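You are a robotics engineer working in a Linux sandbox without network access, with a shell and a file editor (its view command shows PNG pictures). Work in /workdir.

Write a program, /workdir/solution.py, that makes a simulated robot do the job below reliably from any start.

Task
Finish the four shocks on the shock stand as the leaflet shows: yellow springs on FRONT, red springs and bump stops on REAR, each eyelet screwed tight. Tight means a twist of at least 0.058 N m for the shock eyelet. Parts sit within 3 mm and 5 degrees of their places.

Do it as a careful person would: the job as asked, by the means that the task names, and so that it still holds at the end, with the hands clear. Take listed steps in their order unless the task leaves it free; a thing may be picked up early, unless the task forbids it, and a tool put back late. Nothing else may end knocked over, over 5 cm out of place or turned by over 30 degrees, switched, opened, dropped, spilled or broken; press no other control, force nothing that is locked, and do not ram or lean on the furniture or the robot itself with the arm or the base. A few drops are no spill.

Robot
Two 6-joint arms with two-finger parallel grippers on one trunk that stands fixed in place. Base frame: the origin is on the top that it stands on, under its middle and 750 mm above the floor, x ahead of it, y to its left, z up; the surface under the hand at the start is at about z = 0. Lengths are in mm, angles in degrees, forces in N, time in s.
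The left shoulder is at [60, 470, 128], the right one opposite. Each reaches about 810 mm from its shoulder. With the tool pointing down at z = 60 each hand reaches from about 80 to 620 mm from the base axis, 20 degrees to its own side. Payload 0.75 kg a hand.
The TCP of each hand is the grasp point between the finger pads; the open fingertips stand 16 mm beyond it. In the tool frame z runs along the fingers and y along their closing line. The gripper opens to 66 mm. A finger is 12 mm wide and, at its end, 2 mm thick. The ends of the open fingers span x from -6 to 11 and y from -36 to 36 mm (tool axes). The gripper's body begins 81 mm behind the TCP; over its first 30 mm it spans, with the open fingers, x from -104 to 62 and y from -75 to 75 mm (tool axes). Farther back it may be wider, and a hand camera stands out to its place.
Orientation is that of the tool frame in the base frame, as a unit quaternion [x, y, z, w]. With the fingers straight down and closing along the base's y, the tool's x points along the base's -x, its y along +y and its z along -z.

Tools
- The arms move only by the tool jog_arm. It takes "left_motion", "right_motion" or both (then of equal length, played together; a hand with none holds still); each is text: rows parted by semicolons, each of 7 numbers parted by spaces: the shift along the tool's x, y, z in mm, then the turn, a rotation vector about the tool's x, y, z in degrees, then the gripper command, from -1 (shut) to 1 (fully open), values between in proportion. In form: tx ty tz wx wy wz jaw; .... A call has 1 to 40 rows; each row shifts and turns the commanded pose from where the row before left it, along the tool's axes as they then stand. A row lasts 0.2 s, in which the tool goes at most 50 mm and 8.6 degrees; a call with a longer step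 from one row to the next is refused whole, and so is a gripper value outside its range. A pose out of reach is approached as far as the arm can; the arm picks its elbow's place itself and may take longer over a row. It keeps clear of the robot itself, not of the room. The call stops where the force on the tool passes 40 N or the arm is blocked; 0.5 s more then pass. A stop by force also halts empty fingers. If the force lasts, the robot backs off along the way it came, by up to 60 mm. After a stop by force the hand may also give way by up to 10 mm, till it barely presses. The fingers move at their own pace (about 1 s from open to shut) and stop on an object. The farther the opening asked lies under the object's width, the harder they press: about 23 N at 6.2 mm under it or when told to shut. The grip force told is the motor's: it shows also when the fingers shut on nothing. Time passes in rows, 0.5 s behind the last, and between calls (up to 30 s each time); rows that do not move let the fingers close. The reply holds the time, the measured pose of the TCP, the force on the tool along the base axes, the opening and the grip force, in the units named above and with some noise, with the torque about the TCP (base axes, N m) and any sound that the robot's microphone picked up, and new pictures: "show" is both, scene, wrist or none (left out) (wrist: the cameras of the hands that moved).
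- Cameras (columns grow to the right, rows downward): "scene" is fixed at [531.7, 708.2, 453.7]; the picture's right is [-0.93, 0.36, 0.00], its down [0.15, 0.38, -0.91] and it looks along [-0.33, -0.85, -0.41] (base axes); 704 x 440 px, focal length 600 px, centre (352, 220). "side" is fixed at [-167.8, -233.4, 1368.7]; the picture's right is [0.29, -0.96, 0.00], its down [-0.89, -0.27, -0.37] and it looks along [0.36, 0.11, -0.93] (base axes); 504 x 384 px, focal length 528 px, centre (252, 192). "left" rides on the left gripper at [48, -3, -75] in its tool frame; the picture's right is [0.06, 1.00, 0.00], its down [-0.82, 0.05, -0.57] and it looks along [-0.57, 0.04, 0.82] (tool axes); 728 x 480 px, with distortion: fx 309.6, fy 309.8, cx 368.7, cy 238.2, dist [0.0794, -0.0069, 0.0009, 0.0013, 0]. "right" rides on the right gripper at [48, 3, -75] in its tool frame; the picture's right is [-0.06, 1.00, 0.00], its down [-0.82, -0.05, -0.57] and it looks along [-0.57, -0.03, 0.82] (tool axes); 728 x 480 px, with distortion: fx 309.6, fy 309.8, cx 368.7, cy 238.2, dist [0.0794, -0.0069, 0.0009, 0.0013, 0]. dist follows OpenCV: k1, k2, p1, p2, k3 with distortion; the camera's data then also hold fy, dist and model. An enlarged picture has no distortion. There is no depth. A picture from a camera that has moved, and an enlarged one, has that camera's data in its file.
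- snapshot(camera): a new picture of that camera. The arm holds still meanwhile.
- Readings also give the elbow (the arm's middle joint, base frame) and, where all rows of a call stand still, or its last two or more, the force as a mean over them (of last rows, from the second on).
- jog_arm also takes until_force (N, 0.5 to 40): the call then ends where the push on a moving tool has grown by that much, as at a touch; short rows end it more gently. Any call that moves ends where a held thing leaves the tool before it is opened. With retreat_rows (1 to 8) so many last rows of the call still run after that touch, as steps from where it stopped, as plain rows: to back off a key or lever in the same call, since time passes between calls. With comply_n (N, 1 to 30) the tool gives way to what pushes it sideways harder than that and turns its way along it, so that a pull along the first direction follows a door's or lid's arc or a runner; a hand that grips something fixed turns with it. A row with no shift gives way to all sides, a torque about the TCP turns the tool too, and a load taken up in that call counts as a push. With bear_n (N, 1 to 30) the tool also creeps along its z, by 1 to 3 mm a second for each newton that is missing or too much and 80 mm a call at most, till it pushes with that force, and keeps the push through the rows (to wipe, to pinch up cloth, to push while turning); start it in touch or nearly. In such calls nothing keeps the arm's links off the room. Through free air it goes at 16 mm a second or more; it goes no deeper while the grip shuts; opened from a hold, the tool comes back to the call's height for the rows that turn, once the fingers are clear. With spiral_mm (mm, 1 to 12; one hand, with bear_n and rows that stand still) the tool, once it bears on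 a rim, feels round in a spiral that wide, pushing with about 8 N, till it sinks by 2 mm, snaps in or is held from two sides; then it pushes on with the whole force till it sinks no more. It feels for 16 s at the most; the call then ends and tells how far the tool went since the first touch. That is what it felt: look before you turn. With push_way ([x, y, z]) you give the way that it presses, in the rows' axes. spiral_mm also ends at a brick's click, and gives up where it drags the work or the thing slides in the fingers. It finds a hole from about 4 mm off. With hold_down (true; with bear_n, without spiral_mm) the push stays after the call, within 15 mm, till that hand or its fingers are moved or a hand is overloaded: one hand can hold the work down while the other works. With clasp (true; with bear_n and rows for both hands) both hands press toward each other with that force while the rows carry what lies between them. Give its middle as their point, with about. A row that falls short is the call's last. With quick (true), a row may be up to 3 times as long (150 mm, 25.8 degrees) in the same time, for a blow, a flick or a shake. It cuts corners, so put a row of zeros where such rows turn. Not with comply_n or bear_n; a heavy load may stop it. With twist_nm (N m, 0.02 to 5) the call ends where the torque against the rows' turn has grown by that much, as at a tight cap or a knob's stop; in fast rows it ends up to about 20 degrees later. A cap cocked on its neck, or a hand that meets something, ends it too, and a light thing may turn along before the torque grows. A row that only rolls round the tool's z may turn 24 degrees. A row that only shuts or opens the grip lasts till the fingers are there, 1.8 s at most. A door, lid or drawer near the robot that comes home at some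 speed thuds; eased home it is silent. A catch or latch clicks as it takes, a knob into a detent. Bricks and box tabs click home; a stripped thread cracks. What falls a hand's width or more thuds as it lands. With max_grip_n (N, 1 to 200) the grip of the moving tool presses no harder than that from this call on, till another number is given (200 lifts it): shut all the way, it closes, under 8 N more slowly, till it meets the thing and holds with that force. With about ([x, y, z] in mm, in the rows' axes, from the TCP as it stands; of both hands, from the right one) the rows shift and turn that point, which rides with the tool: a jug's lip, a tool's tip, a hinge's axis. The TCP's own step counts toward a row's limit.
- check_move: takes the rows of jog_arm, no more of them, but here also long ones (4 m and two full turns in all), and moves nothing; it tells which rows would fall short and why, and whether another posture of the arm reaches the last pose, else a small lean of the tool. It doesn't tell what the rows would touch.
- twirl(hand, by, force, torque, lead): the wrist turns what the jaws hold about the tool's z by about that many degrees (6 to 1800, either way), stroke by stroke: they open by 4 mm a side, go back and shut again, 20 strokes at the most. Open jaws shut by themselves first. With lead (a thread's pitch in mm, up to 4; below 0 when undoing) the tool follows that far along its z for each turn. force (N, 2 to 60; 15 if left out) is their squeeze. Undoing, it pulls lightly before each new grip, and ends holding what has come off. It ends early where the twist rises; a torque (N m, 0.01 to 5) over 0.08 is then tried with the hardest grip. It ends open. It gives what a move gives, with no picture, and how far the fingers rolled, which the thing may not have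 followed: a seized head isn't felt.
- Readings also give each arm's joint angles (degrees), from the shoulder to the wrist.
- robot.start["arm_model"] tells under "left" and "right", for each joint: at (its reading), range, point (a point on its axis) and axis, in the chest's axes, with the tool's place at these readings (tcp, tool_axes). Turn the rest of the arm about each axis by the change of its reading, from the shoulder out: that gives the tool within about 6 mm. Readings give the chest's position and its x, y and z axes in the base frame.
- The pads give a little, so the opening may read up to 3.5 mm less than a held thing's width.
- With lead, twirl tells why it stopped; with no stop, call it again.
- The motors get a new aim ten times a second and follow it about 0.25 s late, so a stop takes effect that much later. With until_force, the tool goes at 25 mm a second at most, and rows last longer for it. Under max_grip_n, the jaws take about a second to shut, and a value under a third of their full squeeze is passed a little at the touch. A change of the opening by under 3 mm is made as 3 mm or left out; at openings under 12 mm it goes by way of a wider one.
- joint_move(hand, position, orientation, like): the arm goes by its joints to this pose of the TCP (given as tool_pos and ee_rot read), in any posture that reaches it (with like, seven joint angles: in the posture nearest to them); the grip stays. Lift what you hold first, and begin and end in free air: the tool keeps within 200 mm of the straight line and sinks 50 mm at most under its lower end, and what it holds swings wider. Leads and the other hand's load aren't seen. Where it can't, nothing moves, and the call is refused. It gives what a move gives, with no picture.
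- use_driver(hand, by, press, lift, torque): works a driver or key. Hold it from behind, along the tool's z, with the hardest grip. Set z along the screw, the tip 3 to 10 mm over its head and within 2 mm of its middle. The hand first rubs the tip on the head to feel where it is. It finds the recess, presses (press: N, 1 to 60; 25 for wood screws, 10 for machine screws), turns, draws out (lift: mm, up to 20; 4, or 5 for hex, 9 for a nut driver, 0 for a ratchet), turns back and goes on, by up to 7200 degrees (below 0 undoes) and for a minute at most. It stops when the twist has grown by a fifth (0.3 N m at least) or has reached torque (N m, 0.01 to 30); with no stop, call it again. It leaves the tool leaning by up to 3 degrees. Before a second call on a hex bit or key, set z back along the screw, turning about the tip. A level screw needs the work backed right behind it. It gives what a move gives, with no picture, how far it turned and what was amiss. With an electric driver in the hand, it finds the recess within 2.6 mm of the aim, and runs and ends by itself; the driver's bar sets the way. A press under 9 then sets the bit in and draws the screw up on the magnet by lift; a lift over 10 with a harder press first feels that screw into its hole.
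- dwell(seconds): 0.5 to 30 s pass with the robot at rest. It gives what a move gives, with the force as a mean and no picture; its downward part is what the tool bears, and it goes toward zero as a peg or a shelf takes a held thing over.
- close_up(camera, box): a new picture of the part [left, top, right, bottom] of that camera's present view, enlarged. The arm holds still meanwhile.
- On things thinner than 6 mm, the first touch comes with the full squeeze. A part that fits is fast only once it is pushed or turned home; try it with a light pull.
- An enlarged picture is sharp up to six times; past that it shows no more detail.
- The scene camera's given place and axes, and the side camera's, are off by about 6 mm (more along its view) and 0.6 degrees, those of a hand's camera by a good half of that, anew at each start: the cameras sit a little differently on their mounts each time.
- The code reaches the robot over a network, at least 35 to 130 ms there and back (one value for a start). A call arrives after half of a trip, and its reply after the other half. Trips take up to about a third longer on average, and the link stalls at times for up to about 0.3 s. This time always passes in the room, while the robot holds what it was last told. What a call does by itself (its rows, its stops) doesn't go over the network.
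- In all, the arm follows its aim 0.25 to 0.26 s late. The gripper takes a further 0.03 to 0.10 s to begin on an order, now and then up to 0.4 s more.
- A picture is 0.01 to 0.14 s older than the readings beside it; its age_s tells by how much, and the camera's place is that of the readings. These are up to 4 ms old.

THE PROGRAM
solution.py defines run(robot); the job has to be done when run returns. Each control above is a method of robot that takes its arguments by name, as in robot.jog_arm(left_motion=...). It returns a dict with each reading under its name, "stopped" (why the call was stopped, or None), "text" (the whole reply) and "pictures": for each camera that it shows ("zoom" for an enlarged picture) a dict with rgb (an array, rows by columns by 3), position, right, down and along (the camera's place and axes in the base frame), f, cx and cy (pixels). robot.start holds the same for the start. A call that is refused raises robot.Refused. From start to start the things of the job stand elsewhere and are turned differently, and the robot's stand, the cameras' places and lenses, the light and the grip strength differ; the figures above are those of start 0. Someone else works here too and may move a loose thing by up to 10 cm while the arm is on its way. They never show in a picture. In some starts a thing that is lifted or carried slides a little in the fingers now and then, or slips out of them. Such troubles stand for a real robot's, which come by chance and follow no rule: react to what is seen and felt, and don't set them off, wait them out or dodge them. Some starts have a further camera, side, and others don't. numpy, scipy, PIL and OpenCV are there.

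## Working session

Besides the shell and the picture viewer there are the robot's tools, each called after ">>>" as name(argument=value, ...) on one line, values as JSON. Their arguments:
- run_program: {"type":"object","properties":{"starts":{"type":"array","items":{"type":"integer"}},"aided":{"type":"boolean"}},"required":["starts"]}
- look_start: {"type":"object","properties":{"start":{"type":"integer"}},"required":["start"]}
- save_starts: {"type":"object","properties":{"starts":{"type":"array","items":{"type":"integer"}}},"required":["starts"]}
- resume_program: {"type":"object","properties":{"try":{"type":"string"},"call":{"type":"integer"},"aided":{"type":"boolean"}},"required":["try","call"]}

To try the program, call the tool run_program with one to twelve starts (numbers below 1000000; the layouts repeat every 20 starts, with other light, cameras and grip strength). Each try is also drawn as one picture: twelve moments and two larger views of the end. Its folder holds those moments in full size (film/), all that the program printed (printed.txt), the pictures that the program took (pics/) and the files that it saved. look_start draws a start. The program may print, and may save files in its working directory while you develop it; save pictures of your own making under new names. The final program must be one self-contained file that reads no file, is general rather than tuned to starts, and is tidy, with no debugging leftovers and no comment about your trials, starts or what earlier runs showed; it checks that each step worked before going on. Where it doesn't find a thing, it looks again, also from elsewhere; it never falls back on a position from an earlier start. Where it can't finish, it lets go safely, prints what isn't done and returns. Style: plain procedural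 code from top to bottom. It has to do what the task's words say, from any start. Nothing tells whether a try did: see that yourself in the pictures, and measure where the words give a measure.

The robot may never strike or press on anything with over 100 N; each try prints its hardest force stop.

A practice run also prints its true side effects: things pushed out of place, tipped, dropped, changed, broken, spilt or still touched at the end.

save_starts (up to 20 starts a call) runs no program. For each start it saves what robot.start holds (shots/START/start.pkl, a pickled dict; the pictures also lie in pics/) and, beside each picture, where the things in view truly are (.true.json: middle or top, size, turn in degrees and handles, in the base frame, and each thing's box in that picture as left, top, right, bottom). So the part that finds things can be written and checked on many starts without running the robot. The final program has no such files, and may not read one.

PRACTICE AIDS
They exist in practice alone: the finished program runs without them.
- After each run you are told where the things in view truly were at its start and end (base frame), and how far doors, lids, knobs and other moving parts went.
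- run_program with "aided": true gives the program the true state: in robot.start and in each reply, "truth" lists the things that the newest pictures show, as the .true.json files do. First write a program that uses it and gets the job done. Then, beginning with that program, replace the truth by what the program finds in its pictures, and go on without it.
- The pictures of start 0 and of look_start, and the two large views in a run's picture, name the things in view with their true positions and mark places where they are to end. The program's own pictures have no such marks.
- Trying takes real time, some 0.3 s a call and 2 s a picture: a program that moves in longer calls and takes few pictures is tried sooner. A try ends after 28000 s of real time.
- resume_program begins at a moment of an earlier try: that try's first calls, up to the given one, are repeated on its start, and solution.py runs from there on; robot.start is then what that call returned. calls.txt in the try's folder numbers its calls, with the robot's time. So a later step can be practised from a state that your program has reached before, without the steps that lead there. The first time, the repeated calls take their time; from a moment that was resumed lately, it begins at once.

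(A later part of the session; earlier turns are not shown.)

>>> run_program(starts=[20,21,22,23,24,25,26,27,28,29], aided=true)

```text
start 20: the program ran to its end; ended at 219 s after 109 calls; force stops 0; side effects: none; picture: runs/023_start20/film.png
truly, at the start (base frame, mm): preload collar middle [323.0, 152.0, 21.0], turned -65.0 degrees; short spring middle [430.0, 143.0, 47.0], turned -90.0 degrees; spring cup middle [465.0, 4.0, 22.0], turned -97.0 degrees; preload collar middle [512.0, -398.0, 5.0], turned 167.0 degrees; short spring middle [437.0, -215.0, 47.0], turned -131.0 degrees; spring cup middle [379.0, -405.0, 6.0], turned 147.0 degrees; preload collar middle [384.0, 96.0, 21.0], turned -44.0 degrees; long spring middle [430.0, 85.0, 54.0], turned -90.0 degrees; spring cup middle [213.0, 78.0, 22.0], turned -136.0 degrees; bump stop middle [448.0, 203.0, 22.0], turned -176.0 degrees; preload collar middle [176.0, -328.0, 5.0], turned -117.0 degrees; long spring middle [430.0, -293.0, 54.0], turned -90.0 degrees; spring cup middle [343.0, -254.0, 22.0], turned 84.0 degrees; bump stop middle [430.0, -351.0, 22.0], turned -90.0 degrees; shock eyelet middle [270.0, 201.0, 30.0], turned -90.0 degrees; shock eyelet middle [270.0, -351.0, 30.0], turned -90.0 degrees
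truly, at the end (base frame, mm): preload collar middle [323.0, 152.0, 21.0], turned -65.0 degrees; short spring middle [430.0, 143.0, 47.0], turned -90.0 degrees; spring cup middle [465.0, 4.0, 22.0], turned -97.0 degrees; preload collar middle [512.0, -398.0, 5.0], turned 167.0 degrees; short spring middle [437.0, -215.0, 47.0], turned -131.0 degrees; spring cup middle [379.0, -405.0, 6.0], turned 147.0 degrees; preload collar middle [384.0, 96.0, 21.0], turned -44.0 degrees; long spring middle [430.0, 85.0, 54.0], turned -90.0 degrees; spring cup middle [213.0, 78.0, 22.0], turned -136.0 degrees; bump stop middle [448.0, 203.0, 22.0], turned -176.0 degrees; preload collar middle [176.0, -328.0, 5.0], turned -117.0 degrees; long spring middle [430.0, -293.0, 54.0], turned -90.0 degrees; spring cup middle [343.0, -254.0, 22.0], turned 84.0 degrees; bump stop middle [430.0, -351.0, 22.0], turned -90.0 degrees; shock eyelet middle [270.0, 201.0, 30.0], turned -90.0 degrees; shock eyelet middle [270.0, -351.0, 30.0], turned -90.0 degrees
16 [ 0.00 -5.00  0.00] [452, 945, 1208, 1053, 252, 449, 356, 604, 411, 787, 946, 1031, 1144, 677, 886, 863, 971, 894] t 80 105 11

start 21: the program ran to its end; ended at 231 s after 115 calls; force stops 0; side effects: none; picture: runs/023_start21/film.png
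truly, at the start (base frame, mm): preload collar middle [231.0, 224.0, 21.0], turned 145.0 degrees; short spring middle [430.0, 243.0, 47.0], turned -90.0 degrees; spring cup middle [237.0, -43.0, 22.0], turned -75.0 degrees; preload collar middle [286.0, -170.0, 21.0], turned 25.0 degrees; short spring middle [430.0, -135.0, 47.0], turned -90.0 degrees; spring cup middle [177.0, -112.0, 6.0], turned 143.0 degrees; preload collar middle [221.0, 45.0, 21.0], turned 100.0 degrees; long spring middle [408.0, 190.0, 54.0], turned -179.0 degrees; spring cup middle [253.0, 120.0, 22.0], turned 106.0 degrees; bump stop middle [430.0, 301.0, 22.0], turned -90.0 degrees; preload collar middle [207.0, -300.0, 5.0], turned -68.0 degrees; long spring middle [415.0, -176.0, 54.0], turned 122.0 degrees; spring cup middle [322.0, -282.0, 22.0], turned 21.0 degrees; shock eyelet middle [291.0, 307.0, 21.0], turned 30.0 degrees; shock eyelet middle [270.0, -251.0, 30.0], turned -90.0 degrees; shock eyelet middle [350.0, 301.0, 30.0], turned -90.0 degrees
truly, at the end (base frame, mm): preload collar middle [231.0, 224.0, 21.0], turned 145.0 degrees; short spring middle [430.0, 243.0, 47.0], turned -90.0 degrees; spring cup middle [237.0, -43.0, 22.0], turned -75.0 degrees; preload collar middle [286.0, -170.0, 21.0], turned 25.0 degrees; short spring middle [430.0, -135.0, 47.0], turned -90.0 degrees; spring cup middle [177.0, -112.0, 6.0], turned 143.0 degrees; preload collar middle [221.0, 45.0, 21.0], turned 100.0 degrees; long spring middle [408.0, 190.0, 54.0], turned -179.0 degrees; spring cup middle [253.0, 120.0, 22.0], turned 106.0 degrees; bump stop middle [430.0, 301.0, 22.0], turned -90.0 degrees; preload collar middle [207.0, -300.0, 5.0], turned -68.0 degrees; long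 spring middle [415.0, -176.0, 54.0], turned 122.0 degrees; spring cup middle [322.0, -282.0, 22.0], turned 21.0 degrees; bump stop middle [430.0, -251.0, 22.0], turned -90.0 degrees; shock eyelet middle [291.0, 307.0, 21.0], turned 30.0 degrees; shock eyelet middle [270.0, -251.0, 30.0], turned -90.0 degrees
17 [ 0.00  5.00  0.00] [623, 847, 1099, 1196, 529, 781, 792, 827, 743, 629, 860, 1092, 1130, 223, 627, 510, 674, 527] t 79 106 12

start 22: the program ran to its end; ended at 220 s after 109 calls; force stops 0; side effects: none; picture: runs/023_start22/film.png
truly, at the start (base frame, mm): preload collar middle [212.0, 250.0, 5.0], turned -68.0 degrees; short spring middle [430.0, 143.0, 47.0], turned -90.0 degrees; spring cup middle [282.0, -174.0, 22.0], turned -98.0 degrees; preload collar middle [434.0, -425.0, 5.0], turned 14.0 degrees; short spring middle [417.0, -253.0, 47.0], turned 87.0 degrees; spring cup middle [323.0, -290.0, 22.0], turned 38.0 degrees; preload collar middle [171.0, 147.0, 5.0], turned 130.0 degrees; long spring middle [430.0, 85.0, 54.0], turned -90.0 degrees; spring cup middle [480.0, 36.0, 22.0], turned 87.0 degrees; bump stop middle [430.0, 201.0, 22.0], turned -90.0 degrees; preload collar middle [242.0, -266.0, 21.0], turned -172.0 degrees; long spring middle [430.0, -293.0, 54.0], turned -90.0 degrees; spring cup middle [501.0, -353.0, 10.0], turned 19.0 degrees; bump stop middle [430.0, -351.0, 22.0], turned -90.0 degrees; shock eyelet middle [270.0, 201.0, 30.0], turned -90.0 degrees; shock eyelet middle [270.0, -351.0, 30.0], turned -90.0 degrees
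truly, at the end (base frame, mm): preload collar middle [212.0, 250.0, 5.0], turned -68.0 degrees; short spring middle [430.0, 143.0, 47.0], turned -90.0 degrees; spring cup middle [282.0, -174.0, 22.0], turned -98.0 degrees; preload collar middle [434.0, -425.0, 5.0], turned 14.0 degrees; short spring middle [417.0, -253.0, 47.0], turned 87.0 degrees; spring cup middle [323.0, -290.0, 22.0], turned 38.0 degrees; preload collar middle [171.0, 147.0, 5.0], turned 130.0 degrees; long spring middle [430.0, 85.0, 54.0], turned -90.0 degrees; spring cup middle [480.0, 36.0, 22.0], turned 87.0 degrees; bump stop middle [430.0, 201.0, 22.0], turned -90.0 degrees; preload collar middle [242.0, -266.0, 21.0], turned -172.0 degrees; long spring middle [430.0, -293.0, 54.0], turned -90.0 degrees; spring cup middle [501.0, -353.0, 10.0], turned 19.0 degrees; bump stop middle [430.0, -351.0, 22.0], turned -90.0 degrees; shock eyelet middle [270.0, 201.0, 30.0], turned -90.0 degrees; shock eyelet middle [270.0, -351.0, 30.0], turned -90.0 degrees
16 [ 0.00 -5.00  0.00] [526, 1079, 1211, 1073, 260, 473, 373, 654, 470, 428, 765, 952, 872, 320, 729, 547, 804, 688] t 80 98 11

start 23: the program ran to its end; ended at 218 s after 109 calls; force stops 0; side effects: none; picture: runs/023_start23/film.png
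truly, at the start (base frame, mm): preload collar middle [301.0, 266.0, 21.0], turned 169.0 degrees; short spring middle [430.0, 243.0, 47.0], turned -90.0 degrees; spring cup middle [196.0, 260.0, 6.0], turned 13.0 degrees; preload collar middle [250.0, -188.0, 21.0], turned 78.0 degrees; short spring middle [430.0, -135.0, 47.0], turned -90.0 degrees; spring cup middle [391.0, -320.0, 6.0], turned -54.0 degrees; preload collar middle [260.0, 51.0, 21.0], turned -153.0 degrees; long spring middle [430.0, 185.0, 54.0], turned -90.0 degrees; spring cup middle [251.0, 255.0, 22.0], turned 140.0 degrees; bump stop middle [414.0, 282.0, 22.0], turned -107.0 degrees; preload collar middle [343.0, -311.0, 5.0], turned 26.0 degrees; long spring middle [430.0, -193.0, 54.0], turned -90.0 degrees; spring cup middle [223.0, -298.0, 6.0], turned -152.0 degrees; bump stop middle [430.0, -251.0, 22.0], turned -90.0 degrees; shock eyelet middle [270.0, 301.0, 30.0], turned -90.0 degrees; shock eyelet middle [270.0, -251.0, 30.0], turned -90.0 degrees
truly, at the end (base frame, mm): preload collar middle [301.0, 266.0, 21.0], turned 169.0 degrees; short spring middle [430.0, 243.0, 47.0], turned -90.0 degrees; spring cup middle [196.0, 260.0, 6.0], turned 13.0 degrees; preload collar middle [250.0, -188.0, 21.0], turned 78.0 degrees; short spring middle [430.0, -135.0, 47.0], turned -90.0 degrees; spring cup middle [391.0, -320.0, 6.0], turned -54.0 degrees; preload collar middle [260.0, 51.0, 21.0], turned -153.0 degrees; long spring middle [430.0, 185.0, 54.0], turned -90.0 degrees; spring cup middle [251.0, 255.0, 22.0], turned 140.0 degrees; bump stop middle [414.0, 282.0, 22.0], turned -107.0 degrees; preload collar middle [343.0, -311.0, 5.0], turned 26.0 degrees; long spring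 middle [430.0, -193.0, 54.0], turned -90.0 degrees; spring cup middle [223.0, -298.0, 6.0], turned -152.0 degrees; bump stop middle [430.0, -251.0, 22.0], turned -90.0 degrees; shock eyelet middle [270.0, 301.0, 30.0], turned -90.0 degrees; shock eyelet middle [350.0, 301.0, 30.0], turned -90.0 degrees
17 [ 0.00 -5.00  0.00] [665, 806, 1012, 1171, 429, 682, 657, 785, 679, 498, 910, 1106, 1212, 343, 572, 574, 755, 518] t 77 111 11

start 24: the program ran to its end; ended at 228 s after 121 calls; force stops 0; side effects: none; picture: runs/023_start24/film.png
truly, at the start (base frame, mm): preload collar middle [193.0, 261.0, 5.0], turned -114.0 degrees; short spring middle [439.0, 263.0, 47.0], turned 60.0 degrees; spring cup middle [419.0, 366.0, 6.0], turned 81.0 degrees; preload collar middle [530.0, -239.0, 5.0], turned -170.0 degrees; short spring middle [430.0, -135.0, 47.0], turned -90.0 degrees; spring cup middle [381.0, -337.0, 6.0], turned -8.0 degrees; preload collar middle [198.0, 334.0, 12.0], turned -98.0 degrees; long spring middle [430.0, 185.0, 54.0], turned -90.0 degrees; spring cup middle [237.0, 129.0, 22.0], turned -113.0 degrees; bump stop middle [430.0, 301.0, 22.0], turned -90.0 degrees; preload collar middle [507.0, -289.0, 5.0], turned -24.0 degrees; long spring middle [430.0, -193.0, 54.0], turned -90.0 degrees; spring cup middle [305.0, -223.0, 22.0], turned -155.0 degrees; bump stop middle [450.0, -262.0, 22.0], turned -88.0 degrees; shock eyelet middle [270.0, 301.0, 30.0], turned -90.0 degrees; shock eyelet middle [266.0, -265.0, 21.0], turned 31.0 degrees
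truly, at the end (base frame, mm): preload collar middle [193.0, 261.0, 5.0], turned -114.0 degrees; short spring middle [439.0, 263.0, 47.0], turned 60.0 degrees; spring cup middle [419.0, 366.0, 6.0], turned 81.0 degrees; preload collar middle [530.0, -239.0, 5.0], turned -170.0 degrees; short spring middle [430.0, -135.0, 47.0], turned -90.0 degrees; spring cup middle [381.0, -337.0, 6.0], turned -8.0 degrees; preload collar middle [198.0, 334.0, 12.0], turned -98.0 degrees; long spring middle [430.0, 185.0, 54.0], turned -90.0 degrees; spring cup middle [237.0, 129.0, 22.0], turned -113.0 degrees; bump stop middle [430.0, 301.0, 22.0], turned -90.0 degrees; preload collar middle [507.0, -289.0, 5.0], turned -24.0 degrees; long spring middle [430.0, -193.0, 54.0], turned -90.0 degrees; spring cup middle [305.0, -223.0, 22.0], turned -155.0 degrees; bump stop middle [450.0, -262.0, 22.0], turned -88.0 degrees; shock eyelet middle [270.0, 301.0, 30.0], turned -90.0 degrees; shock eyelet middle [266.0, -265.0, 21.0], turned 31.0 degrees
16 [ 0.00 -5.00  0.00] [635, 764, 969, 1120, 431, 654, 700, 785, 755, 622, 956, 1215, 1270, 324, 576, 560, 764, 554] t 82 105 13

start 25: the program ran to its end; ended at 231 s after 121 calls; force stops 0; side effects: none; picture: runs/023_start25/film.png
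truly, at the start (base frame, mm): preload collar middle [196.0, 151.0, 5.0], turned -46.0 degrees; short spring middle [442.0, 163.0, 47.0], turned -43.0 degrees; spring cup middle [245.0, 39.0, 22.0], turned 126.0 degrees; preload collar middle [500.0, -340.0, 13.0], turned -146.0 degrees; short spring middle [430.0, -235.0, 47.0], turned -90.0 degrees; spring cup middle [443.0, -409.0, 6.0], turned -105.0 degrees; preload collar middle [235.0, -98.0, 21.0], turned -147.0 degrees; long spring middle [430.0, 85.0, 54.0], turned -90.0 degrees; spring cup middle [322.0, 244.0, 13.0], turned 5.0 degrees; bump stop middle [430.0, 201.0, 22.0], turned -90.0 degrees; preload collar middle [374.0, -435.0, 5.0], turned -167.0 degrees; long spring middle [430.0, -293.0, 54.0], turned -90.0 degrees; spring cup middle [282.0, -427.0, 6.0], turned -159.0 degrees; bump stop middle [446.0, -344.0, 22.0], turned 115.0 degrees; shock eyelet middle [280.0, 215.0, 21.0], turned -37.0 degrees; shock eyelet middle [270.0, -351.0, 30.0], turned -90.0 degrees
truly, at the end (base frame, mm): preload collar middle [196.0, 151.0, 5.0], turned -46.0 degrees; short spring middle [442.0, 163.0, 47.0], turned -43.0 degrees; spring cup middle [245.0, 39.0, 22.0], turned 126.0 degrees; preload collar middle [500.0, -340.0, 13.0], turned -146.0 degrees; short spring middle [430.0, -235.0, 47.0], turned -90.0 degrees; spring cup middle [443.0, -409.0, 6.0], turned -105.0 degrees; preload collar middle [235.0, -98.0, 21.0], turned -147.0 degrees; long spring middle [430.0, 85.0, 54.0], turned -90.0 degrees; spring cup middle [322.0, 244.0, 13.0], turned 5.0 degrees; bump stop middle [430.0, 201.0, 22.0], turned -90.0 degrees; preload collar middle [374.0, -435.0, 5.0], turned -167.0 degrees; long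 spring middle [430.0, -293.0, 54.0], turned -90.0 degrees; spring cup middle [282.0, -427.0, 6.0], turned -159.0 degrees; bump stop middle [446.0, -344.0, 22.0], turned 115.0 degrees; shock eyelet middle [280.0, 215.0, 21.0], turned -37.0 degrees; shock eyelet middle [270.0, -351.0, 30.0], turned -90.0 degrees
16 [ 0.00  5.00  0.00] [386, 778, 1039, 994, 236, 486, 374, 584, 466, 644, 1029, 1117, 1276, 757, 950, 942, 1024, 929] t 80 118 13

start 26: the program ran to its end; ended at 232 s after 121 calls; force stops 0; side effects: none; picture: runs/023_start26/film.png
truly, at the start (base frame, mm): preload collar middle [189.0, 288.0, 5.0], turned 58.0 degrees; short spring middle [430.0, 193.0, 47.0], turned -90.0 degrees; spring cup middle [264.0, 62.0, 22.0], turned -107.0 degrees; preload collar middle [336.0, -179.0, 21.0], turned -21.0 degrees; short spring middle [413.0, -198.0, 47.0], turned 57.0 degrees; spring cup middle [288.0, -377.0, 6.0], turned 11.0 degrees; preload collar middle [266.0, -80.0, 21.0], turned 56.0 degrees; long spring middle [430.0, 135.0, 54.0], turned -90.0 degrees; spring cup middle [285.0, -32.0, 22.0], turned 7.0 degrees; bump stop middle [430.0, 251.0, 22.0], turned -90.0 degrees; preload collar middle [201.0, -295.0, 13.0], turned 171.0 degrees; long spring middle [430.0, -243.0, 54.0], turned -90.0 degrees; spring cup middle [465.0, -371.0, 6.0], turned -124.0 degrees; bump stop middle [430.0, -301.0, 22.0], turned -90.0 degrees; shock eyelet middle [270.0, 251.0, 30.0], turned -90.0 degrees; shock eyelet middle [254.0, -318.0, 21.0], turned 180.0 degrees
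truly, at the end (base frame, mm): preload collar middle [189.0, 288.0, 5.0], turned 58.0 degrees; short spring middle [430.0, 193.0, 47.0], turned -90.0 degrees; spring cup middle [264.0, 62.0, 22.0], turned -107.0 degrees; preload collar middle [336.0, -179.0, 21.0], turned -21.0 degrees; short spring middle [413.0, -198.0, 47.0], turned 57.0 degrees; spring cup middle [288.0, -377.0, 6.0], turned 11.0 degrees; preload collar middle [266.0, -80.0, 21.0], turned 56.0 degrees; long spring middle [430.0, 135.0, 54.0], turned -90.0 degrees; spring cup middle [285.0, -32.0, 22.0], turned 7.0 degrees; bump stop middle [430.0, 251.0, 22.0], turned -90.0 degrees; preload collar middle [201.0, -295.0, 13.0], turned 171.0 degrees; long spring middle [430.0, -243.0, 54.0], turned -90.0 degrees; spring cup middle [465.0, -371.0, 6.0], turned -124.0 degrees; bump stop middle [430.0, -301.0, 22.0], turned -90.0 degrees; shock eyelet middle [270.0, 251.0, 30.0], turned -90.0 degrees; shock eyelet middle [254.0, -318.0, 21.0], turned 180.0 degrees
17 [ 0.00 -5.00  0.00] [487, 809, 1025, 1153, 244, 541, 582, 680, 539, 566, 823, 982, 1039, 481, 534, 727, 799, 663] t 77 116 13

start 27: the program ran to its end; ended at 237 s after 122 calls; force stops 0; side effects: none; picture: runs/023_start27/film.png
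truly, at the start (base frame, mm): preload collar middle [227.0, 97.0, 21.0], turned 24.0 degrees; short spring middle [430.0, 165.0, 47.0], turned -93.0 degrees; spring cup middle [410.0, -59.0, 22.0], turned -171.0 degrees; preload collar middle [359.0, -376.0, 21.0], turned -129.0 degrees; short spring middle [430.0, -235.0, 47.0], turned -90.0 degrees; spring cup middle [221.0, -334.0, 22.0], turned 108.0 degrees; preload collar middle [199.0, 149.0, 12.0], turned 104.0 degrees; long spring middle [416.0, 67.0, 54.0], turned -40.0 degrees; spring cup middle [344.0, 98.0, 22.0], turned -94.0 degrees; bump stop middle [430.0, 201.0, 22.0], turned -90.0 degrees; preload collar middle [502.0, -327.0, 12.0], turned -132.0 degrees; long spring middle [430.0, -293.0, 54.0], turned -90.0 degrees; spring cup middle [202.0, -267.0, 12.0], turned -39.0 degrees; shock eyelet middle [270.0, 201.0, 30.0], turned -90.0 degrees; shock eyelet middle [270.0, -351.0, 30.0], turned -90.0 degrees; shock eyelet middle [350.0, 201.0, 30.0], turned -90.0 degrees
truly, at the end (base frame, mm): preload collar middle [227.0, 97.0, 21.0], turned 24.0 degrees; short spring middle [430.0, 165.0, 47.0], turned -93.0 degrees; spring cup middle [410.0, -59.0, 22.0], turned -171.0 degrees; preload collar middle [359.0, -376.0, 21.0], turned -129.0 degrees; short spring middle [430.0, -235.0, 47.0], turned -90.0 degrees; spring cup middle [221.0, -334.0, 22.0], turned 108.0 degrees; preload collar middle [199.0, 149.0, 12.0], turned 104.0 degrees; long spring middle [416.0, 67.0, 54.0], turned -40.0 degrees; spring cup middle [344.0, 98.0, 22.0], turned -94.0 degrees; bump stop middle [430.0, 201.0, 22.0], turned -90.0 degrees; preload collar middle [502.0, -327.0, 12.0], turned -132.0 degrees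; long spring middle [430.0, -293.0, 54.0], turned -90.0 degrees; spring cup middle [202.0, -267.0, 12.0], turned -39.0 degrees; bump stop middle [430.0, -351.0, 22.0], turned -90.0 degrees; shock eyelet middle [270.0, 201.0, 30.0], turned -90.0 degrees; shock eyelet middle [270.0, -351.0, 30.0], turned -90.0 degrees
17 [ 0.00  5.00  0.00] [468, 900, 1175, 1089, 239, 456, 412, 594, 443, 601, 812, 1091, 1189, 701, 687, 878, 977, 812] t 79 103 13

start 28: the program ran to its end; ended at 233 s after 115 calls; force stops 0; side effects: none; picture: runs/023_start28/film.png
truly, at the start (base frame, mm): preload collar middle [180.0, 263.0, 5.0], turned -38.0 degrees; short spring middle [426.0, 266.0, 47.0], turned 61.0 degrees; spring cup middle [418.0, 34.0, 22.0], turned -77.0 degrees; preload collar middle [234.0, -342.0, 5.0], turned 155.0 degrees; short spring middle [430.0, -135.0, 47.0], turned -90.0 degrees; spring cup middle [470.0, -279.0, 22.0], turned -117.0 degrees; preload collar middle [425.0, 93.0, 21.0], turned 4.0 degrees; long spring middle [430.0, 185.0, 54.0], turned -90.0 degrees; spring cup middle [479.0, 177.0, 22.0], turned -109.0 degrees; bump stop middle [430.0, 301.0, 22.0], turned -90.0 degrees; preload collar middle [202.0, -113.0, 13.0], turned -90.0 degrees; long spring middle [430.0, -193.0, 54.0], turned -90.0 degrees; spring cup middle [314.0, -323.0, 6.0], turned -98.0 degrees; bump stop middle [430.0, -251.0, 22.0], turned -90.0 degrees; shock eyelet middle [270.0, 301.0, 30.0], turned -90.0 degrees; shock eyelet middle [270.0, -251.0, 30.0], turned -90.0 degrees
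truly, at the end (base frame, mm): preload collar middle [180.0, 263.0, 5.0], turned -38.0 degrees; short spring middle [426.0, 266.0, 47.0], turned 61.0 degrees; spring cup middle [418.0, 34.0, 22.0], turned -77.0 degrees; preload collar middle [234.0, -342.0, 5.0], turned 155.0 degrees; short spring middle [430.0, -135.0, 47.0], turned -90.0 degrees; spring cup middle [470.0, -279.0, 22.0], turned -117.0 degrees; preload collar middle [425.0, 93.0, 21.0], turned 4.0 degrees; long spring middle [430.0, 185.0, 54.0], turned -90.0 degrees; spring cup middle [479.0, 177.0, 22.0], turned -109.0 degrees; bump stop middle [430.0, 301.0, 22.0], turned -90.0 degrees; preload collar middle [202.0, -113.0, 13.0], turned -90.0 degrees; long spring middle [430.0, -193.0, 54.0], turned -90.0 degrees; spring cup middle [314.0, -323.0, 6.0], turned -98.0 degrees; bump stop middle [430.0, -251.0, 22.0], turned -90.0 degrees; shock eyelet middle [270.0, 301.0, 30.0], turned -90.0 degrees; shock eyelet middle [270.0, -251.0, 30.0], turned -90.0 degrees
16 [ 0.00  5.00  0.00] [650, 803, 924, 1007, 437, 449, 689, 790, 680, 632, 957, 1168, 1204, 406, 558, 566, 777, 563] t 83 110 12

start 29: the program ran to its end; ended at 218 s after 109 calls; force stops 0; side effects: none; picture: runs/023_start29/film.png
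truly, at the start (base frame, mm): preload collar middle [355.0, 249.0, 21.0], turned 3.0 degrees; short spring middle [447.0, 256.0, 47.0], turned -104.0 degrees; spring cup middle [226.0, 138.0, 22.0], turned 105.0 degrees; preload collar middle [511.0, -241.0, 5.0], turned -79.0 degrees; short spring middle [430.0, -135.0, 47.0], turned -90.0 degrees; spring cup middle [201.0, -296.0, 6.0], turned 166.0 degrees; preload collar middle [254.0, -47.0, 21.0], turned 162.0 degrees; long spring middle [430.0, 185.0, 54.0], turned -90.0 degrees; spring cup middle [414.0, 0.0, 22.0], turned -28.0 degrees; bump stop middle [430.0, 301.0, 22.0], turned -90.0 degrees; preload collar middle [476.0, -308.0, 5.0], turned -30.0 degrees; long spring middle [430.0, -193.0, 54.0], turned -90.0 degrees; spring cup middle [396.0, -304.0, 6.0], turned -162.0 degrees; bump stop middle [430.0, -251.0, 22.0], turned -90.0 degrees; shock eyelet middle [270.0, 301.0, 30.0], turned -90.0 degrees; shock eyelet middle [270.0, -251.0, 30.0], turned -90.0 degrees
truly, at the end (base frame, mm): preload collar middle [355.0, 249.0, 21.0], turned 3.0 degrees; short spring middle [447.0, 256.0, 47.0], turned -104.0 degrees; spring cup middle [226.0, 138.0, 22.0], turned 105.0 degrees; preload collar middle [511.0, -241.0, 5.0], turned -79.0 degrees; short spring middle [430.0, -135.0, 47.0], turned -90.0 degrees; spring cup middle [201.0, -296.0, 6.0], turned 166.0 degrees; preload collar middle [254.0, -47.0, 21.0], turned 162.0 degrees; long spring middle [430.0, 185.0, 54.0], turned -90.0 degrees; spring cup middle [414.0, 0.0, 22.0], turned -28.0 degrees; bump stop middle [430.0, 301.0, 22.0], turned -90.0 degrees; preload collar middle [476.0, -308.0, 5.0], turned -30.0 degrees; long spring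 middle [430.0, -193.0, 54.0], turned -90.0 degrees; spring cup middle [396.0, -304.0, 6.0], turned -162.0 degrees; bump stop middle [430.0, -251.0, 22.0], turned -90.0 degrees; shock eyelet middle [270.0, 301.0, 30.0], turned -90.0 degrees; shock eyelet middle [270.0, -251.0, 30.0], turned -90.0 degrees
16 [ 10.00   5.00   0.00] [318, 562, 737, 753, 0, 462, 443, 658, 633, 752, 963, 1113, 1191, 421, 668, 590, 732, 537] t 73 110 11
```

>>> run_program(starts=[30,31,32,33,34,35,36,37,38,39], aided=true)

```text
start 30: the program ran to its end; ended at 204 s after 109 calls; force stops 0; side effects: none; picture: runs/024_start30/film.png
truly, at the start (base frame, mm): preload collar middle [182.0, -75.0, 5.0], turned 124.0 degrees; short spring middle [430.0, 243.0, 47.0], turned -90.0 degrees; spring cup middle [197.0, -7.0, 6.0], turned -21.0 degrees; preload collar middle [346.0, -300.0, 5.0], turned -59.0 degrees; short spring middle [430.0, -135.0, 47.0], turned -90.0 degrees; spring cup middle [176.0, -159.0, 6.0], turned -31.0 degrees; preload collar middle [266.0, -43.0, 21.0], turned 92.0 degrees; long spring middle [430.0, 185.0, 54.0], turned -90.0 degrees; spring cup middle [232.0, 138.0, 22.0], turned 107.0 degrees; bump stop middle [430.0, 301.0, 22.0], turned -90.0 degrees; preload collar middle [279.0, -131.0, 21.0], turned -154.0 degrees; long spring middle [430.0, -193.0, 54.0], turned -90.0 degrees; spring cup middle [485.0, -254.0, 22.0], turned -163.0 degrees; bump stop middle [429.0, -269.0, 22.0], turned -115.0 degrees; shock eyelet middle [270.0, 301.0, 30.0], turned -90.0 degrees; shock eyelet middle [270.0, -251.0, 30.0], turned -90.0 degrees
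truly, at the end (base frame, mm): preload collar middle [182.0, -75.0, 5.0], turned 124.0 degrees; short spring middle [430.0, 243.0, 47.0], turned -90.0 degrees; spring cup middle [197.0, -7.0, 6.0], turned -21.0 degrees; preload collar middle [346.0, -300.0, 5.0], turned -59.0 degrees; short spring middle [430.0, -135.0, 47.0], turned -90.0 degrees; spring cup middle [176.0, -159.0, 6.0], turned -31.0 degrees; preload collar middle [266.0, -43.0, 21.0], turned 92.0 degrees; long spring middle [430.0, 185.0, 54.0], turned -90.0 degrees; spring cup middle [232.0, 138.0, 22.0], turned 107.0 degrees; bump stop middle [430.0, 301.0, 22.0], turned -90.0 degrees; preload collar middle [279.0, -131.0, 21.0], turned -154.0 degrees; long spring middle [430.0, -193.0, 54.0], turned -90.0 degrees; spring cup middle [485.0, -254.0, 22.0], turned -163.0 degrees; bump stop middle [429.0, -269.0, 22.0], turned -115.0 degrees; shock eyelet middle [270.0, 301.0, 30.0], turned -90.0 degrees; shock eyelet middle [270.0, -251.0, 30.0], turned -90.0 degrees
17 [ 0.00  5.00  0.00] [716, 948, 1146, 1268, 580, 821, 826, 880, 854, 620, 956, 1181, 1216, 384, 492, 543, 715, 532] t 71 89 11

start 31: the program ran to its end; ended at 228 s after 115 calls; force stops 0; side effects: none; picture: runs/024_start31/film.png
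truly, at the start (base frame, mm): preload collar middle [178.0, 149.0, 5.0], turned -10.0 degrees; short spring middle [430.0, 243.0, 47.0], turned -90.0 degrees; spring cup middle [449.0, -80.0, 22.0], turned 12.0 degrees; preload collar middle [371.0, -318.0, 5.0], turned -56.0 degrees; short spring middle [430.0, -160.0, 47.0], turned -21.0 degrees; spring cup middle [222.0, -259.0, 22.0], turned -80.0 degrees; preload collar middle [171.0, 235.0, 5.0], turned -37.0 degrees; long spring middle [430.0, 185.0, 54.0], turned -90.0 degrees; spring cup middle [414.0, 49.0, 22.0], turned 139.0 degrees; bump stop middle [430.0, 301.0, 22.0], turned -90.0 degrees; preload collar middle [518.0, -299.0, 5.0], turned -63.0 degrees; long spring middle [435.0, -214.0, 54.0], turned 96.0 degrees; spring cup middle [255.0, -135.0, 22.0], turned -179.0 degrees; bump stop middle [430.0, -251.0, 22.0], turned -90.0 degrees; shock eyelet middle [261.0, 318.0, 21.0], turned 160.0 degrees; shock eyelet middle [270.0, -251.0, 30.0], turned -90.0 degrees
truly, at the end (base frame, mm): preload collar middle [178.0, 149.0, 5.0], turned -10.0 degrees; short spring middle [430.0, 243.0, 47.0], turned -90.0 degrees; spring cup middle [449.0, -80.0, 22.0], turned 12.0 degrees; preload collar middle [371.0, -318.0, 5.0], turned -56.0 degrees; short spring middle [430.0, -160.0, 47.0], turned -21.0 degrees; spring cup middle [222.0, -259.0, 22.0], turned -80.0 degrees; preload collar middle [171.0, 235.0, 5.0], turned -37.0 degrees; long spring middle [430.0, 185.0, 54.0], turned -90.0 degrees; spring cup middle [414.0, 49.0, 22.0], turned 139.0 degrees; bump stop middle [430.0, 301.0, 22.0], turned -90.0 degrees; preload collar middle [518.0, -299.0, 5.0], turned -63.0 degrees; long spring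 middle [435.0, -214.0, 54.0], turned 96.0 degrees; spring cup middle [255.0, -135.0, 22.0], turned -179.0 degrees; bump stop middle [430.0, -251.0, 22.0], turned -90.0 degrees; shock eyelet middle [261.0, 318.0, 21.0], turned 160.0 degrees; shock eyelet middle [270.0, -251.0, 30.0], turned -90.0 degrees
16 [ 0.00  5.00  0.00] [760, 854, 1011, 1114, 551, 595, 774, 834, 756, 454, 747, 940, 1007, 254, 564, 485, 659, 516] t 68 102 12

start 32: the program ran to its end; ended at 231 s after 115 calls; force stops 0; side effects: none; picture: runs/024_start32/film.png
truly, at the start (base frame, mm): preload collar middle [180.0, 80.0, 5.0], turned 39.0 degrees; short spring middle [430.0, 143.0, 47.0], turned -90.0 degrees; spring cup middle [199.0, 186.0, 10.0], turned 24.0 degrees; preload collar middle [171.0, -346.0, 5.0], turned 45.0 degrees; short spring middle [430.0, -235.0, 47.0], turned -90.0 degrees; spring cup middle [415.0, -409.0, 6.0], turned -74.0 degrees; preload collar middle [190.0, 243.0, 5.0], turned 8.0 degrees; long spring middle [415.0, 101.0, 54.0], turned 52.0 degrees; spring cup middle [479.0, 71.0, 22.0], turned 24.0 degrees; bump stop middle [430.0, 201.0, 22.0], turned -90.0 degrees; preload collar middle [486.0, -350.0, 21.0], turned 28.0 degrees; long spring middle [430.0, -293.0, 54.0], turned -90.0 degrees; spring cup middle [347.0, -243.0, 22.0], turned 157.0 degrees; bump stop middle [421.0, -360.0, 22.0], turned 136.0 degrees; shock eyelet middle [270.0, 201.0, 30.0], turned -90.0 degrees; shock eyelet middle [257.0, -368.0, 21.0], turned 106.0 degrees
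truly, at the end (base frame, mm): preload collar middle [180.0, 80.0, 5.0], turned 39.0 degrees; short spring middle [430.0, 143.0, 47.0], turned -90.0 degrees; spring cup middle [199.0, 186.0, 10.0], turned 24.0 degrees; preload collar middle [171.0, -346.0, 5.0], turned 45.0 degrees; short spring middle [430.0, -235.0, 47.0], turned -90.0 degrees; spring cup middle [415.0, -409.0, 6.0], turned -74.0 degrees; preload collar middle [190.0, 243.0, 5.0], turned 8.0 degrees; long spring middle [415.0, 101.0, 54.0], turned 52.0 degrees; spring cup middle [479.0, 71.0, 22.0], turned 24.0 degrees; bump stop middle [430.0, 201.0, 22.0], turned -90.0 degrees; preload collar middle [486.0, -350.0, 21.0], turned 28.0 degrees; long spring middle [430.0, -293.0, 54.0], turned -90.0 degrees; spring cup middle [347.0, -243.0, 22.0], turned 157.0 degrees; bump stop middle [421.0, -360.0, 22.0], turned 136.0 degrees; shock eyelet middle [270.0, 201.0, 30.0], turned -90.0 degrees; shock eyelet middle [257.0, -368.0, 21.0], turned 106.0 degrees
16 [ 0.00  5.00  0.00] [0, 463, 613, 668, 0, 262, 0, 528, 359, 578, 933, 1105, 1099, 734, 851, 868, 993, 838] t 77 111 12

start 33: the program ran to its end; ended at 235 s after 121 calls; force stops 0; side effects: none; picture: runs/024_start33/film.png
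truly, at the start (base frame, mm): preload collar middle [442.0, 113.0, 21.0], turned 71.0 degrees; short spring middle [430.0, 243.0, 47.0], turned -90.0 degrees; spring cup middle [201.0, 150.0, 13.0], turned 96.0 degrees; preload collar middle [201.0, -185.0, 13.0], turned 25.0 degrees; short spring middle [430.0, -135.0, 47.0], turned -90.0 degrees; spring cup middle [477.0, -237.0, 22.0], turned 64.0 degrees; preload collar middle [195.0, 40.0, 5.0], turned -107.0 degrees; long spring middle [430.0, 185.0, 54.0], turned -90.0 degrees; spring cup middle [419.0, -65.0, 22.0], turned -15.0 degrees; bump stop middle [430.0, 301.0, 22.0], turned -90.0 degrees; preload collar middle [323.0, -349.0, 5.0], turned -159.0 degrees; long spring middle [430.0, -193.0, 54.0], turned -90.0 degrees; spring cup middle [256.0, -322.0, 6.0], turned 90.0 degrees; bump stop middle [430.0, -251.0, 22.0], turned -90.0 degrees; shock eyelet middle [270.0, 301.0, 30.0], turned -90.0 degrees; shock eyelet middle [277.0, -270.0, 21.0], turned 54.0 degrees
truly, at the end (base frame, mm): preload collar middle [442.0, 113.0, 21.0], turned 71.0 degrees; short spring middle [430.0, 243.0, 47.0], turned -90.0 degrees; spring cup middle [201.0, 150.0, 13.0], turned 96.0 degrees; preload collar middle [201.0, -185.0, 13.0], turned 25.0 degrees; short spring middle [430.0, -135.0, 47.0], turned -90.0 degrees; spring cup middle [477.0, -237.0, 22.0], turned 64.0 degrees; preload collar middle [195.0, 40.0, 5.0], turned -107.0 degrees; long spring middle [430.0, 185.0, 54.0], turned -90.0 degrees; spring cup middle [419.0, -65.0, 22.0], turned -15.0 degrees; bump stop middle [430.0, 301.0, 22.0], turned -90.0 degrees; preload collar middle [323.0, -349.0, 5.0], turned -159.0 degrees; long spring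 middle [430.0, -193.0, 54.0], turned -90.0 degrees; spring cup middle [256.0, -322.0, 6.0], turned 90.0 degrees; bump stop middle [430.0, -251.0, 22.0], turned -90.0 degrees; shock eyelet middle [270.0, 301.0, 30.0], turned -90.0 degrees; shock eyelet middle [277.0, -270.0, 21.0], turned 54.0 degrees
16 [ 0.00  5.00  0.00] [712, 913, 1131, 1227, 646, 702, 813, 929, 805, 702, 993, 1084, 1142, 326, 459, 525, 749, 554] t 70 112 13

start 34: the program ran to its end; ended at 219 s after 115 calls; force stops 0; side effects: none; picture: runs/024_start34/film.png
truly, at the start (base frame, mm): preload collar middle [252.0, 75.0, 21.0], turned -64.0 degrees; short spring middle [430.0, 243.0, 47.0], turned -90.0 degrees; spring cup middle [371.0, 352.0, 6.0], turned -82.0 degrees; preload collar middle [176.0, -277.0, 5.0], turned -38.0 degrees; short spring middle [430.0, -135.0, 47.0], turned -90.0 degrees; spring cup middle [505.0, -293.0, 6.0], turned -36.0 degrees; preload collar middle [255.0, 7.0, 21.0], turned -132.0 degrees; long spring middle [430.0, 185.0, 54.0], turned -90.0 degrees; spring cup middle [322.0, 364.0, 6.0], turned 17.0 degrees; bump stop middle [430.0, 301.0, 22.0], turned -90.0 degrees; preload collar middle [176.0, -216.0, 5.0], turned 156.0 degrees; long spring middle [412.0, -208.0, 54.0], turned -15.0 degrees; spring cup middle [453.0, -339.0, 6.0], turned 176.0 degrees; shock eyelet middle [270.0, 301.0, 30.0], turned -90.0 degrees; shock eyelet middle [255.0, -245.0, 21.0], turned 56.0 degrees; shock eyelet middle [350.0, 301.0, 30.0], turned -90.0 degrees
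truly, at the end (base frame, mm): preload collar middle [252.0, 75.0, 21.0], turned -64.0 degrees; short spring middle [430.0, 243.0, 47.0], turned -90.0 degrees; spring cup middle [371.0, 352.0, 6.0], turned -82.0 degrees; preload collar middle [176.0, -277.0, 5.0], turned -38.0 degrees; short spring middle [430.0, -135.0, 47.0], turned -90.0 degrees; spring cup middle [505.0, -293.0, 6.0], turned -36.0 degrees; preload collar middle [255.0, 7.0, 21.0], turned -132.0 degrees; long spring middle [430.0, 185.0, 54.0], turned -90.0 degrees; spring cup middle [322.0, 364.0, 6.0], turned 17.0 degrees; bump stop middle [430.0, 301.0, 22.0], turned -90.0 degrees; preload collar middle [176.0, -216.0, 5.0], turned 156.0 degrees; long spring middle [412.0, -208.0, 54.0], turned -15.0 degrees; spring cup middle [453.0, -339.0, 6.0], turned 176.0 degrees; bump stop middle [430.0, -251.0, 22.0], turned -90.0 degrees; shock eyelet middle [270.0, 301.0, 30.0], turned -90.0 degrees; shock eyelet middle [255.0, -245.0, 21.0], turned 56.0 degrees
17 [ 0.00  5.00  0.00] [708, 836, 1062, 1189, 538, 678, 795, 767, 768, 631, 1016, 1194, 1281, 356, 578, 556, 796, 573] t 73 97 12

start 35: the program ran to its end; ended at 234 s after 115 calls; force stops 0; side effects: none; picture: runs/024_start35/film.png
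truly, at the start (base frame, mm): preload collar middle [238.0, 204.0, 21.0], turned 13.0 degrees; short spring middle [430.0, 243.0, 47.0], turned -90.0 degrees; spring cup middle [199.0, 114.0, 12.0], turned 112.0 degrees; preload collar middle [385.0, -324.0, 5.0], turned -121.0 degrees; short spring middle [430.0, -135.0, 47.0], turned -90.0 degrees; spring cup middle [226.0, -213.0, 22.0], turned -48.0 degrees; preload collar middle [174.0, 200.0, 5.0], turned 159.0 degrees; long spring middle [430.0, 185.0, 54.0], turned -90.0 degrees; spring cup middle [261.0, 276.0, 22.0], turned -140.0 degrees; bump stop middle [430.0, 301.0, 22.0], turned -90.0 degrees; preload collar middle [332.0, -321.0, 5.0], turned 84.0 degrees; long spring middle [430.0, -193.0, 54.0], turned -90.0 degrees; spring cup middle [474.0, -319.0, 6.0], turned 141.0 degrees; bump stop middle [421.0, -256.0, 22.0], turned -47.0 degrees; shock eyelet middle [267.0, 319.0, 21.0], turned 72.0 degrees; shock eyelet middle [270.0, -251.0, 30.0], turned -90.0 degrees
truly, at the end (base frame, mm): preload collar middle [238.0, 204.0, 21.0], turned 13.0 degrees; short spring middle [430.0, 243.0, 47.0], turned -90.0 degrees; spring cup middle [199.0, 114.0, 12.0], turned 112.0 degrees; preload collar middle [385.0, -324.0, 5.0], turned -121.0 degrees; short spring middle [430.0, -135.0, 47.0], turned -90.0 degrees; spring cup middle [226.0, -213.0, 22.0], turned -48.0 degrees; preload collar middle [174.0, 200.0, 5.0], turned 159.0 degrees; long spring middle [430.0, 185.0, 54.0], turned -90.0 degrees; spring cup middle [261.0, 276.0, 22.0], turned -140.0 degrees; bump stop middle [430.0, 301.0, 22.0], turned -90.0 degrees; preload collar middle [332.0, -321.0, 5.0], turned 84.0 degrees; long spring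 middle [430.0, -193.0, 54.0], turned -90.0 degrees; spring cup middle [474.0, -319.0, 6.0], turned 141.0 degrees; bump stop middle [421.0, -256.0, 22.0], turned -47.0 degrees; shock eyelet middle [267.0, 319.0, 21.0], turned 72.0 degrees; shock eyelet middle [270.0, -251.0, 30.0], turned -90.0 degrees
16 [ 0.00 -5.00  0.00] [668, 865, 1128, 1218, 452, 661, 718, 834, 751, 624, 959, 1202, 1297, 454, 531, 605, 818, 573] t 74 104 12

start 36: the program ran to its end; ended at 230 s after 115 calls; force stops 0; side effects: none; picture: runs/024_start36/film.png
truly, at the start (base frame, mm): preload collar middle [217.0, 20.0, 21.0], turned -133.0 degrees; short spring middle [429.0, 266.0, 47.0], turned -19.0 degrees; spring cup middle [236.0, 364.0, 6.0], turned -47.0 degrees; preload collar middle [237.0, -189.0, 21.0], turned -170.0 degrees; short spring middle [411.0, -151.0, 47.0], turned 119.0 degrees; spring cup middle [169.0, -269.0, 6.0], turned -92.0 degrees; preload collar middle [234.0, 173.0, 21.0], turned -108.0 degrees; long spring middle [430.0, 185.0, 54.0], turned -90.0 degrees; spring cup middle [274.0, -21.0, 22.0], turned -75.0 degrees; bump stop middle [430.0, 301.0, 22.0], turned -90.0 degrees; preload collar middle [280.0, -296.0, 12.0], turned 36.0 degrees; long spring middle [430.0, -193.0, 54.0], turned -90.0 degrees; spring cup middle [385.0, -337.0, 6.0], turned 143.0 degrees; bump stop middle [430.0, -251.0, 22.0], turned -90.0 degrees; shock eyelet middle [270.0, 301.0, 30.0], turned -90.0 degrees; shock eyelet middle [270.0, -251.0, 30.0], turned -90.0 degrees
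truly, at the end (base frame, mm): preload collar middle [217.0, 20.0, 21.0], turned -133.0 degrees; short spring middle [429.0, 266.0, 47.0], turned -19.0 degrees; spring cup middle [236.0, 364.0, 6.0], turned -47.0 degrees; preload collar middle [237.0, -189.0, 21.0], turned -170.0 degrees; short spring middle [411.0, -151.0, 47.0], turned 119.0 degrees; spring cup middle [169.0, -269.0, 6.0], turned -92.0 degrees; preload collar middle [234.0, 173.0, 21.0], turned -108.0 degrees; long spring middle [430.0, 185.0, 54.0], turned -90.0 degrees; spring cup middle [274.0, -21.0, 22.0], turned -75.0 degrees; bump stop middle [430.0, 301.0, 22.0], turned -90.0 degrees; long spring middle [430.0, -193.0, 54.0], turned -90.0 degrees; spring cup middle [385.0, -337.0, 6.0], turned 143.0 degrees; bump stop middle [430.0, -251.0, 22.0], turned -90.0 degrees; shock eyelet middle [270.0, 301.0, 30.0], turned -90.0 degrees; shock eyelet middle [270.0, -251.0, 30.0], turned -90.0 degrees; shock eyelet middle [350.0, 301.0, 30.0], turned -90.0 degrees
17 [-10.00  -5.00   0.00] [325, 502, 699, 967, 205, 397, 503, 589, 654, 489, 729, 1070, 1160, 286, 513, 541, 740, 607] t 75 105 12

start 37: the program ran to its end; ended at 224 s after 110 calls; force stops 0; side effects: none; picture: runs/024_start37/film.png
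truly, at the start (base frame, mm): preload collar middle [287.0, 27.0, 21.0], turned -161.0 degrees; short spring middle [430.0, 243.0, 47.0], turned -90.0 degrees; spring cup middle [413.0, 27.0, 22.0], turned 48.0 degrees; preload collar middle [190.0, -143.0, 5.0], turned -34.0 degrees; short spring middle [430.0, -135.0, 47.0], turned -90.0 degrees; spring cup middle [175.0, -240.0, 6.0], turned -73.0 degrees; preload collar middle [215.0, 364.0, 5.0], turned -31.0 degrees; long spring middle [430.0, 185.0, 54.0], turned -90.0 degrees; spring cup middle [278.0, 119.0, 22.0], turned -59.0 degrees; bump stop middle [430.0, 301.0, 22.0], turned -90.0 degrees; preload collar middle [476.0, -300.0, 5.0], turned 102.0 degrees; long spring middle [430.0, -193.0, 54.0], turned -90.0 degrees; spring cup middle [234.0, -333.0, 6.0], turned -139.0 degrees; bump stop middle [428.0, -265.0, 22.0], turned -7.0 degrees; shock eyelet middle [270.0, 301.0, 30.0], turned -90.0 degrees; shock eyelet middle [270.0, -251.0, 30.0], turned -90.0 degrees
truly, at the end (base frame, mm): preload collar middle [287.0, 27.0, 21.0], turned -161.0 degrees; short spring middle [430.0, 243.0, 47.0], turned -90.0 degrees; spring cup middle [413.0, 27.0, 22.0], turned 48.0 degrees; preload collar middle [190.0, -143.0, 5.0], turned -34.0 degrees; short spring middle [430.0, -135.0, 47.0], turned -90.0 degrees; spring cup middle [175.0, -240.0, 6.0], turned -73.0 degrees; preload collar middle [215.0, 364.0, 5.0], turned -31.0 degrees; long spring middle [430.0, 185.0, 54.0], turned -90.0 degrees; spring cup middle [278.0, 119.0, 22.0], turned -59.0 degrees; bump stop middle [430.0, 301.0, 22.0], turned -90.0 degrees; preload collar middle [476.0, -300.0, 5.0], turned 102.0 degrees; long spring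 middle [430.0, -193.0, 54.0], turned -90.0 degrees; spring cup middle [234.0, -333.0, 6.0], turned -139.0 degrees; bump stop middle [428.0, -265.0, 22.0], turned -7.0 degrees; shock eyelet middle [270.0, 301.0, 30.0], turned -90.0 degrees; shock eyelet middle [270.0, -251.0, 30.0], turned -90.0 degrees
16 [ 0.00 -5.00  0.00] [805, 893, 1043, 1225, 526, 677, 770, 807, 758, 657, 875, 1029, 1140, 341, 447, 581, 797, 585] t 70 93 11

start 38: the program ran to its end; ended at 244 s after 121 calls; force stops 0; side effects: none; picture: runs/024_start38/film.png
truly, at the start (base frame, mm): preload collar middle [259.0, -66.0, 21.0], turned 51.0 degrees; short spring middle [443.0, 262.0, 47.0], turned 103.0 degrees; spring cup middle [189.0, 17.0, 6.0], turned 106.0 degrees; preload collar middle [203.0, -233.0, 14.0], turned 163.0 degrees; short spring middle [430.0, -135.0, 47.0], turned -90.0 degrees; spring cup middle [178.0, -124.0, 6.0], turned 12.0 degrees; preload collar middle [396.0, 268.0, 21.0], turned -5.0 degrees; long spring middle [430.0, 185.0, 54.0], turned -90.0 degrees; spring cup middle [466.0, 95.0, 22.0], turned -97.0 degrees; bump stop middle [430.0, 301.0, 22.0], turned -90.0 degrees; preload collar middle [343.0, -325.0, 5.0], turned 143.0 degrees; long spring middle [430.0, -193.0, 54.0], turned -90.0 degrees; spring cup middle [302.0, -184.0, 22.0], turned -79.0 degrees; shock eyelet middle [286.0, 315.0, 21.0], turned 32.0 degrees; shock eyelet middle [270.0, -251.0, 30.0], turned -90.0 degrees; shock eyelet middle [350.0, 301.0, 30.0], turned -90.0 degrees
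truly, at the end (base frame, mm): preload collar middle [259.0, -66.0, 21.0], turned 51.0 degrees; short spring middle [443.0, 262.0, 47.0], turned 103.0 degrees; spring cup middle [189.0, 17.0, 6.0], turned 106.0 degrees; preload collar middle [203.0, -233.0, 14.0], turned 163.0 degrees; short spring middle [430.0, -135.0, 47.0], turned -90.0 degrees; spring cup middle [178.0, -124.0, 6.0], turned 12.0 degrees; preload collar middle [396.0, 268.0, 21.0], turned -5.0 degrees; long spring middle [430.0, 185.0, 54.0], turned -90.0 degrees; spring cup middle [466.0, 95.0, 22.0], turned -97.0 degrees; bump stop middle [430.0, 301.0, 22.0], turned -90.0 degrees; preload collar middle [343.0, -325.0, 5.0], turned 143.0 degrees; long spring middle [430.0, -193.0, 54.0], turned -90.0 degrees; spring cup middle [302.0, -184.0, 22.0], turned -79.0 degrees; bump stop middle [446.0, -268.0, 22.0], turned -134.0 degrees; shock eyelet middle [286.0, 315.0, 21.0], turned 32.0 degrees; shock eyelet middle [270.0, -251.0, 30.0], turned -90.0 degrees
17 [ 0.00 -5.00  0.00] [480, 829, 974, 1054, 558, 531, 723, 829, 709, 509, 812, 1082, 1171, 402, 646, 604, 749, 624] t 74 110 13

start 39: the program ran to its end; ended at 219 s after 115 calls; force stops 0; side effects: none; picture: runs/024_start39/film.png
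truly, at the start (base frame, mm): preload collar middle [366.0, 95.0, 21.0], turned -41.0 degrees; short spring middle [430.0, 143.0, 47.0], turned -90.0 degrees; spring cup middle [447.0, -168.0, 22.0], turned 16.0 degrees; preload collar middle [529.0, -334.0, 5.0], turned -120.0 degrees; short spring middle [430.0, -235.0, 47.0], turned -90.0 degrees; spring cup middle [332.0, -429.0, 6.0], turned -13.0 degrees; preload collar middle [476.0, 10.0, 21.0], turned -118.0 degrees; long spring middle [430.0, 85.0, 54.0], turned -90.0 degrees; spring cup middle [334.0, 265.0, 6.0], turned 118.0 degrees; bump stop middle [430.0, 201.0, 22.0], turned -90.0 degrees; preload collar middle [267.0, -418.0, 5.0], turned -83.0 degrees; long spring middle [430.0, -293.0, 54.0], turned -90.0 degrees; spring cup middle [478.0, -331.0, 22.0], turned -164.0 degrees; bump stop middle [412.0, -346.0, 22.0], turned 122.0 degrees; shock eyelet middle [266.0, 221.0, 21.0], turned 173.0 degrees; shock eyelet middle [270.0, -351.0, 30.0], turned -90.0 degrees
truly, at the end (base frame, mm): preload collar middle [366.0, 95.0, 21.0], turned -41.0 degrees; short spring middle [430.0, 143.0, 47.0], turned -90.0 degrees; spring cup middle [447.0, -168.0, 22.0], turned 16.0 degrees; preload collar middle [529.0, -334.0, 5.0], turned -120.0 degrees; short spring middle [430.0, -235.0, 47.0], turned -90.0 degrees; spring cup middle [332.0, -429.0, 6.0], turned -13.0 degrees; preload collar middle [476.0, 10.0, 21.0], turned -118.0 degrees; long spring middle [430.0, 85.0, 54.0], turned -90.0 degrees; spring cup middle [334.0, 265.0, 6.0], turned 118.0 degrees; bump stop middle [430.0, 201.0, 22.0], turned -90.0 degrees; preload collar middle [267.0, -418.0, 5.0], turned -83.0 degrees; long spring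 middle [430.0, -293.0, 54.0], turned -90.0 degrees; spring cup middle [478.0, -331.0, 22.0], turned -164.0 degrees; bump stop middle [412.0, -346.0, 22.0], turned 122.0 degrees; shock eyelet middle [266.0, 221.0, 21.0], turned 173.0 degrees; shock eyelet middle [270.0, -351.0, 30.0], turned -90.0 degrees
16 [ 0.00 -5.00  0.00] [470, 922, 1120, 1035, 246, 479, 367, 602, 411, 798, 968, 1058, 1139, 733, 824, 831, 973, 892] t 74 100 12
```

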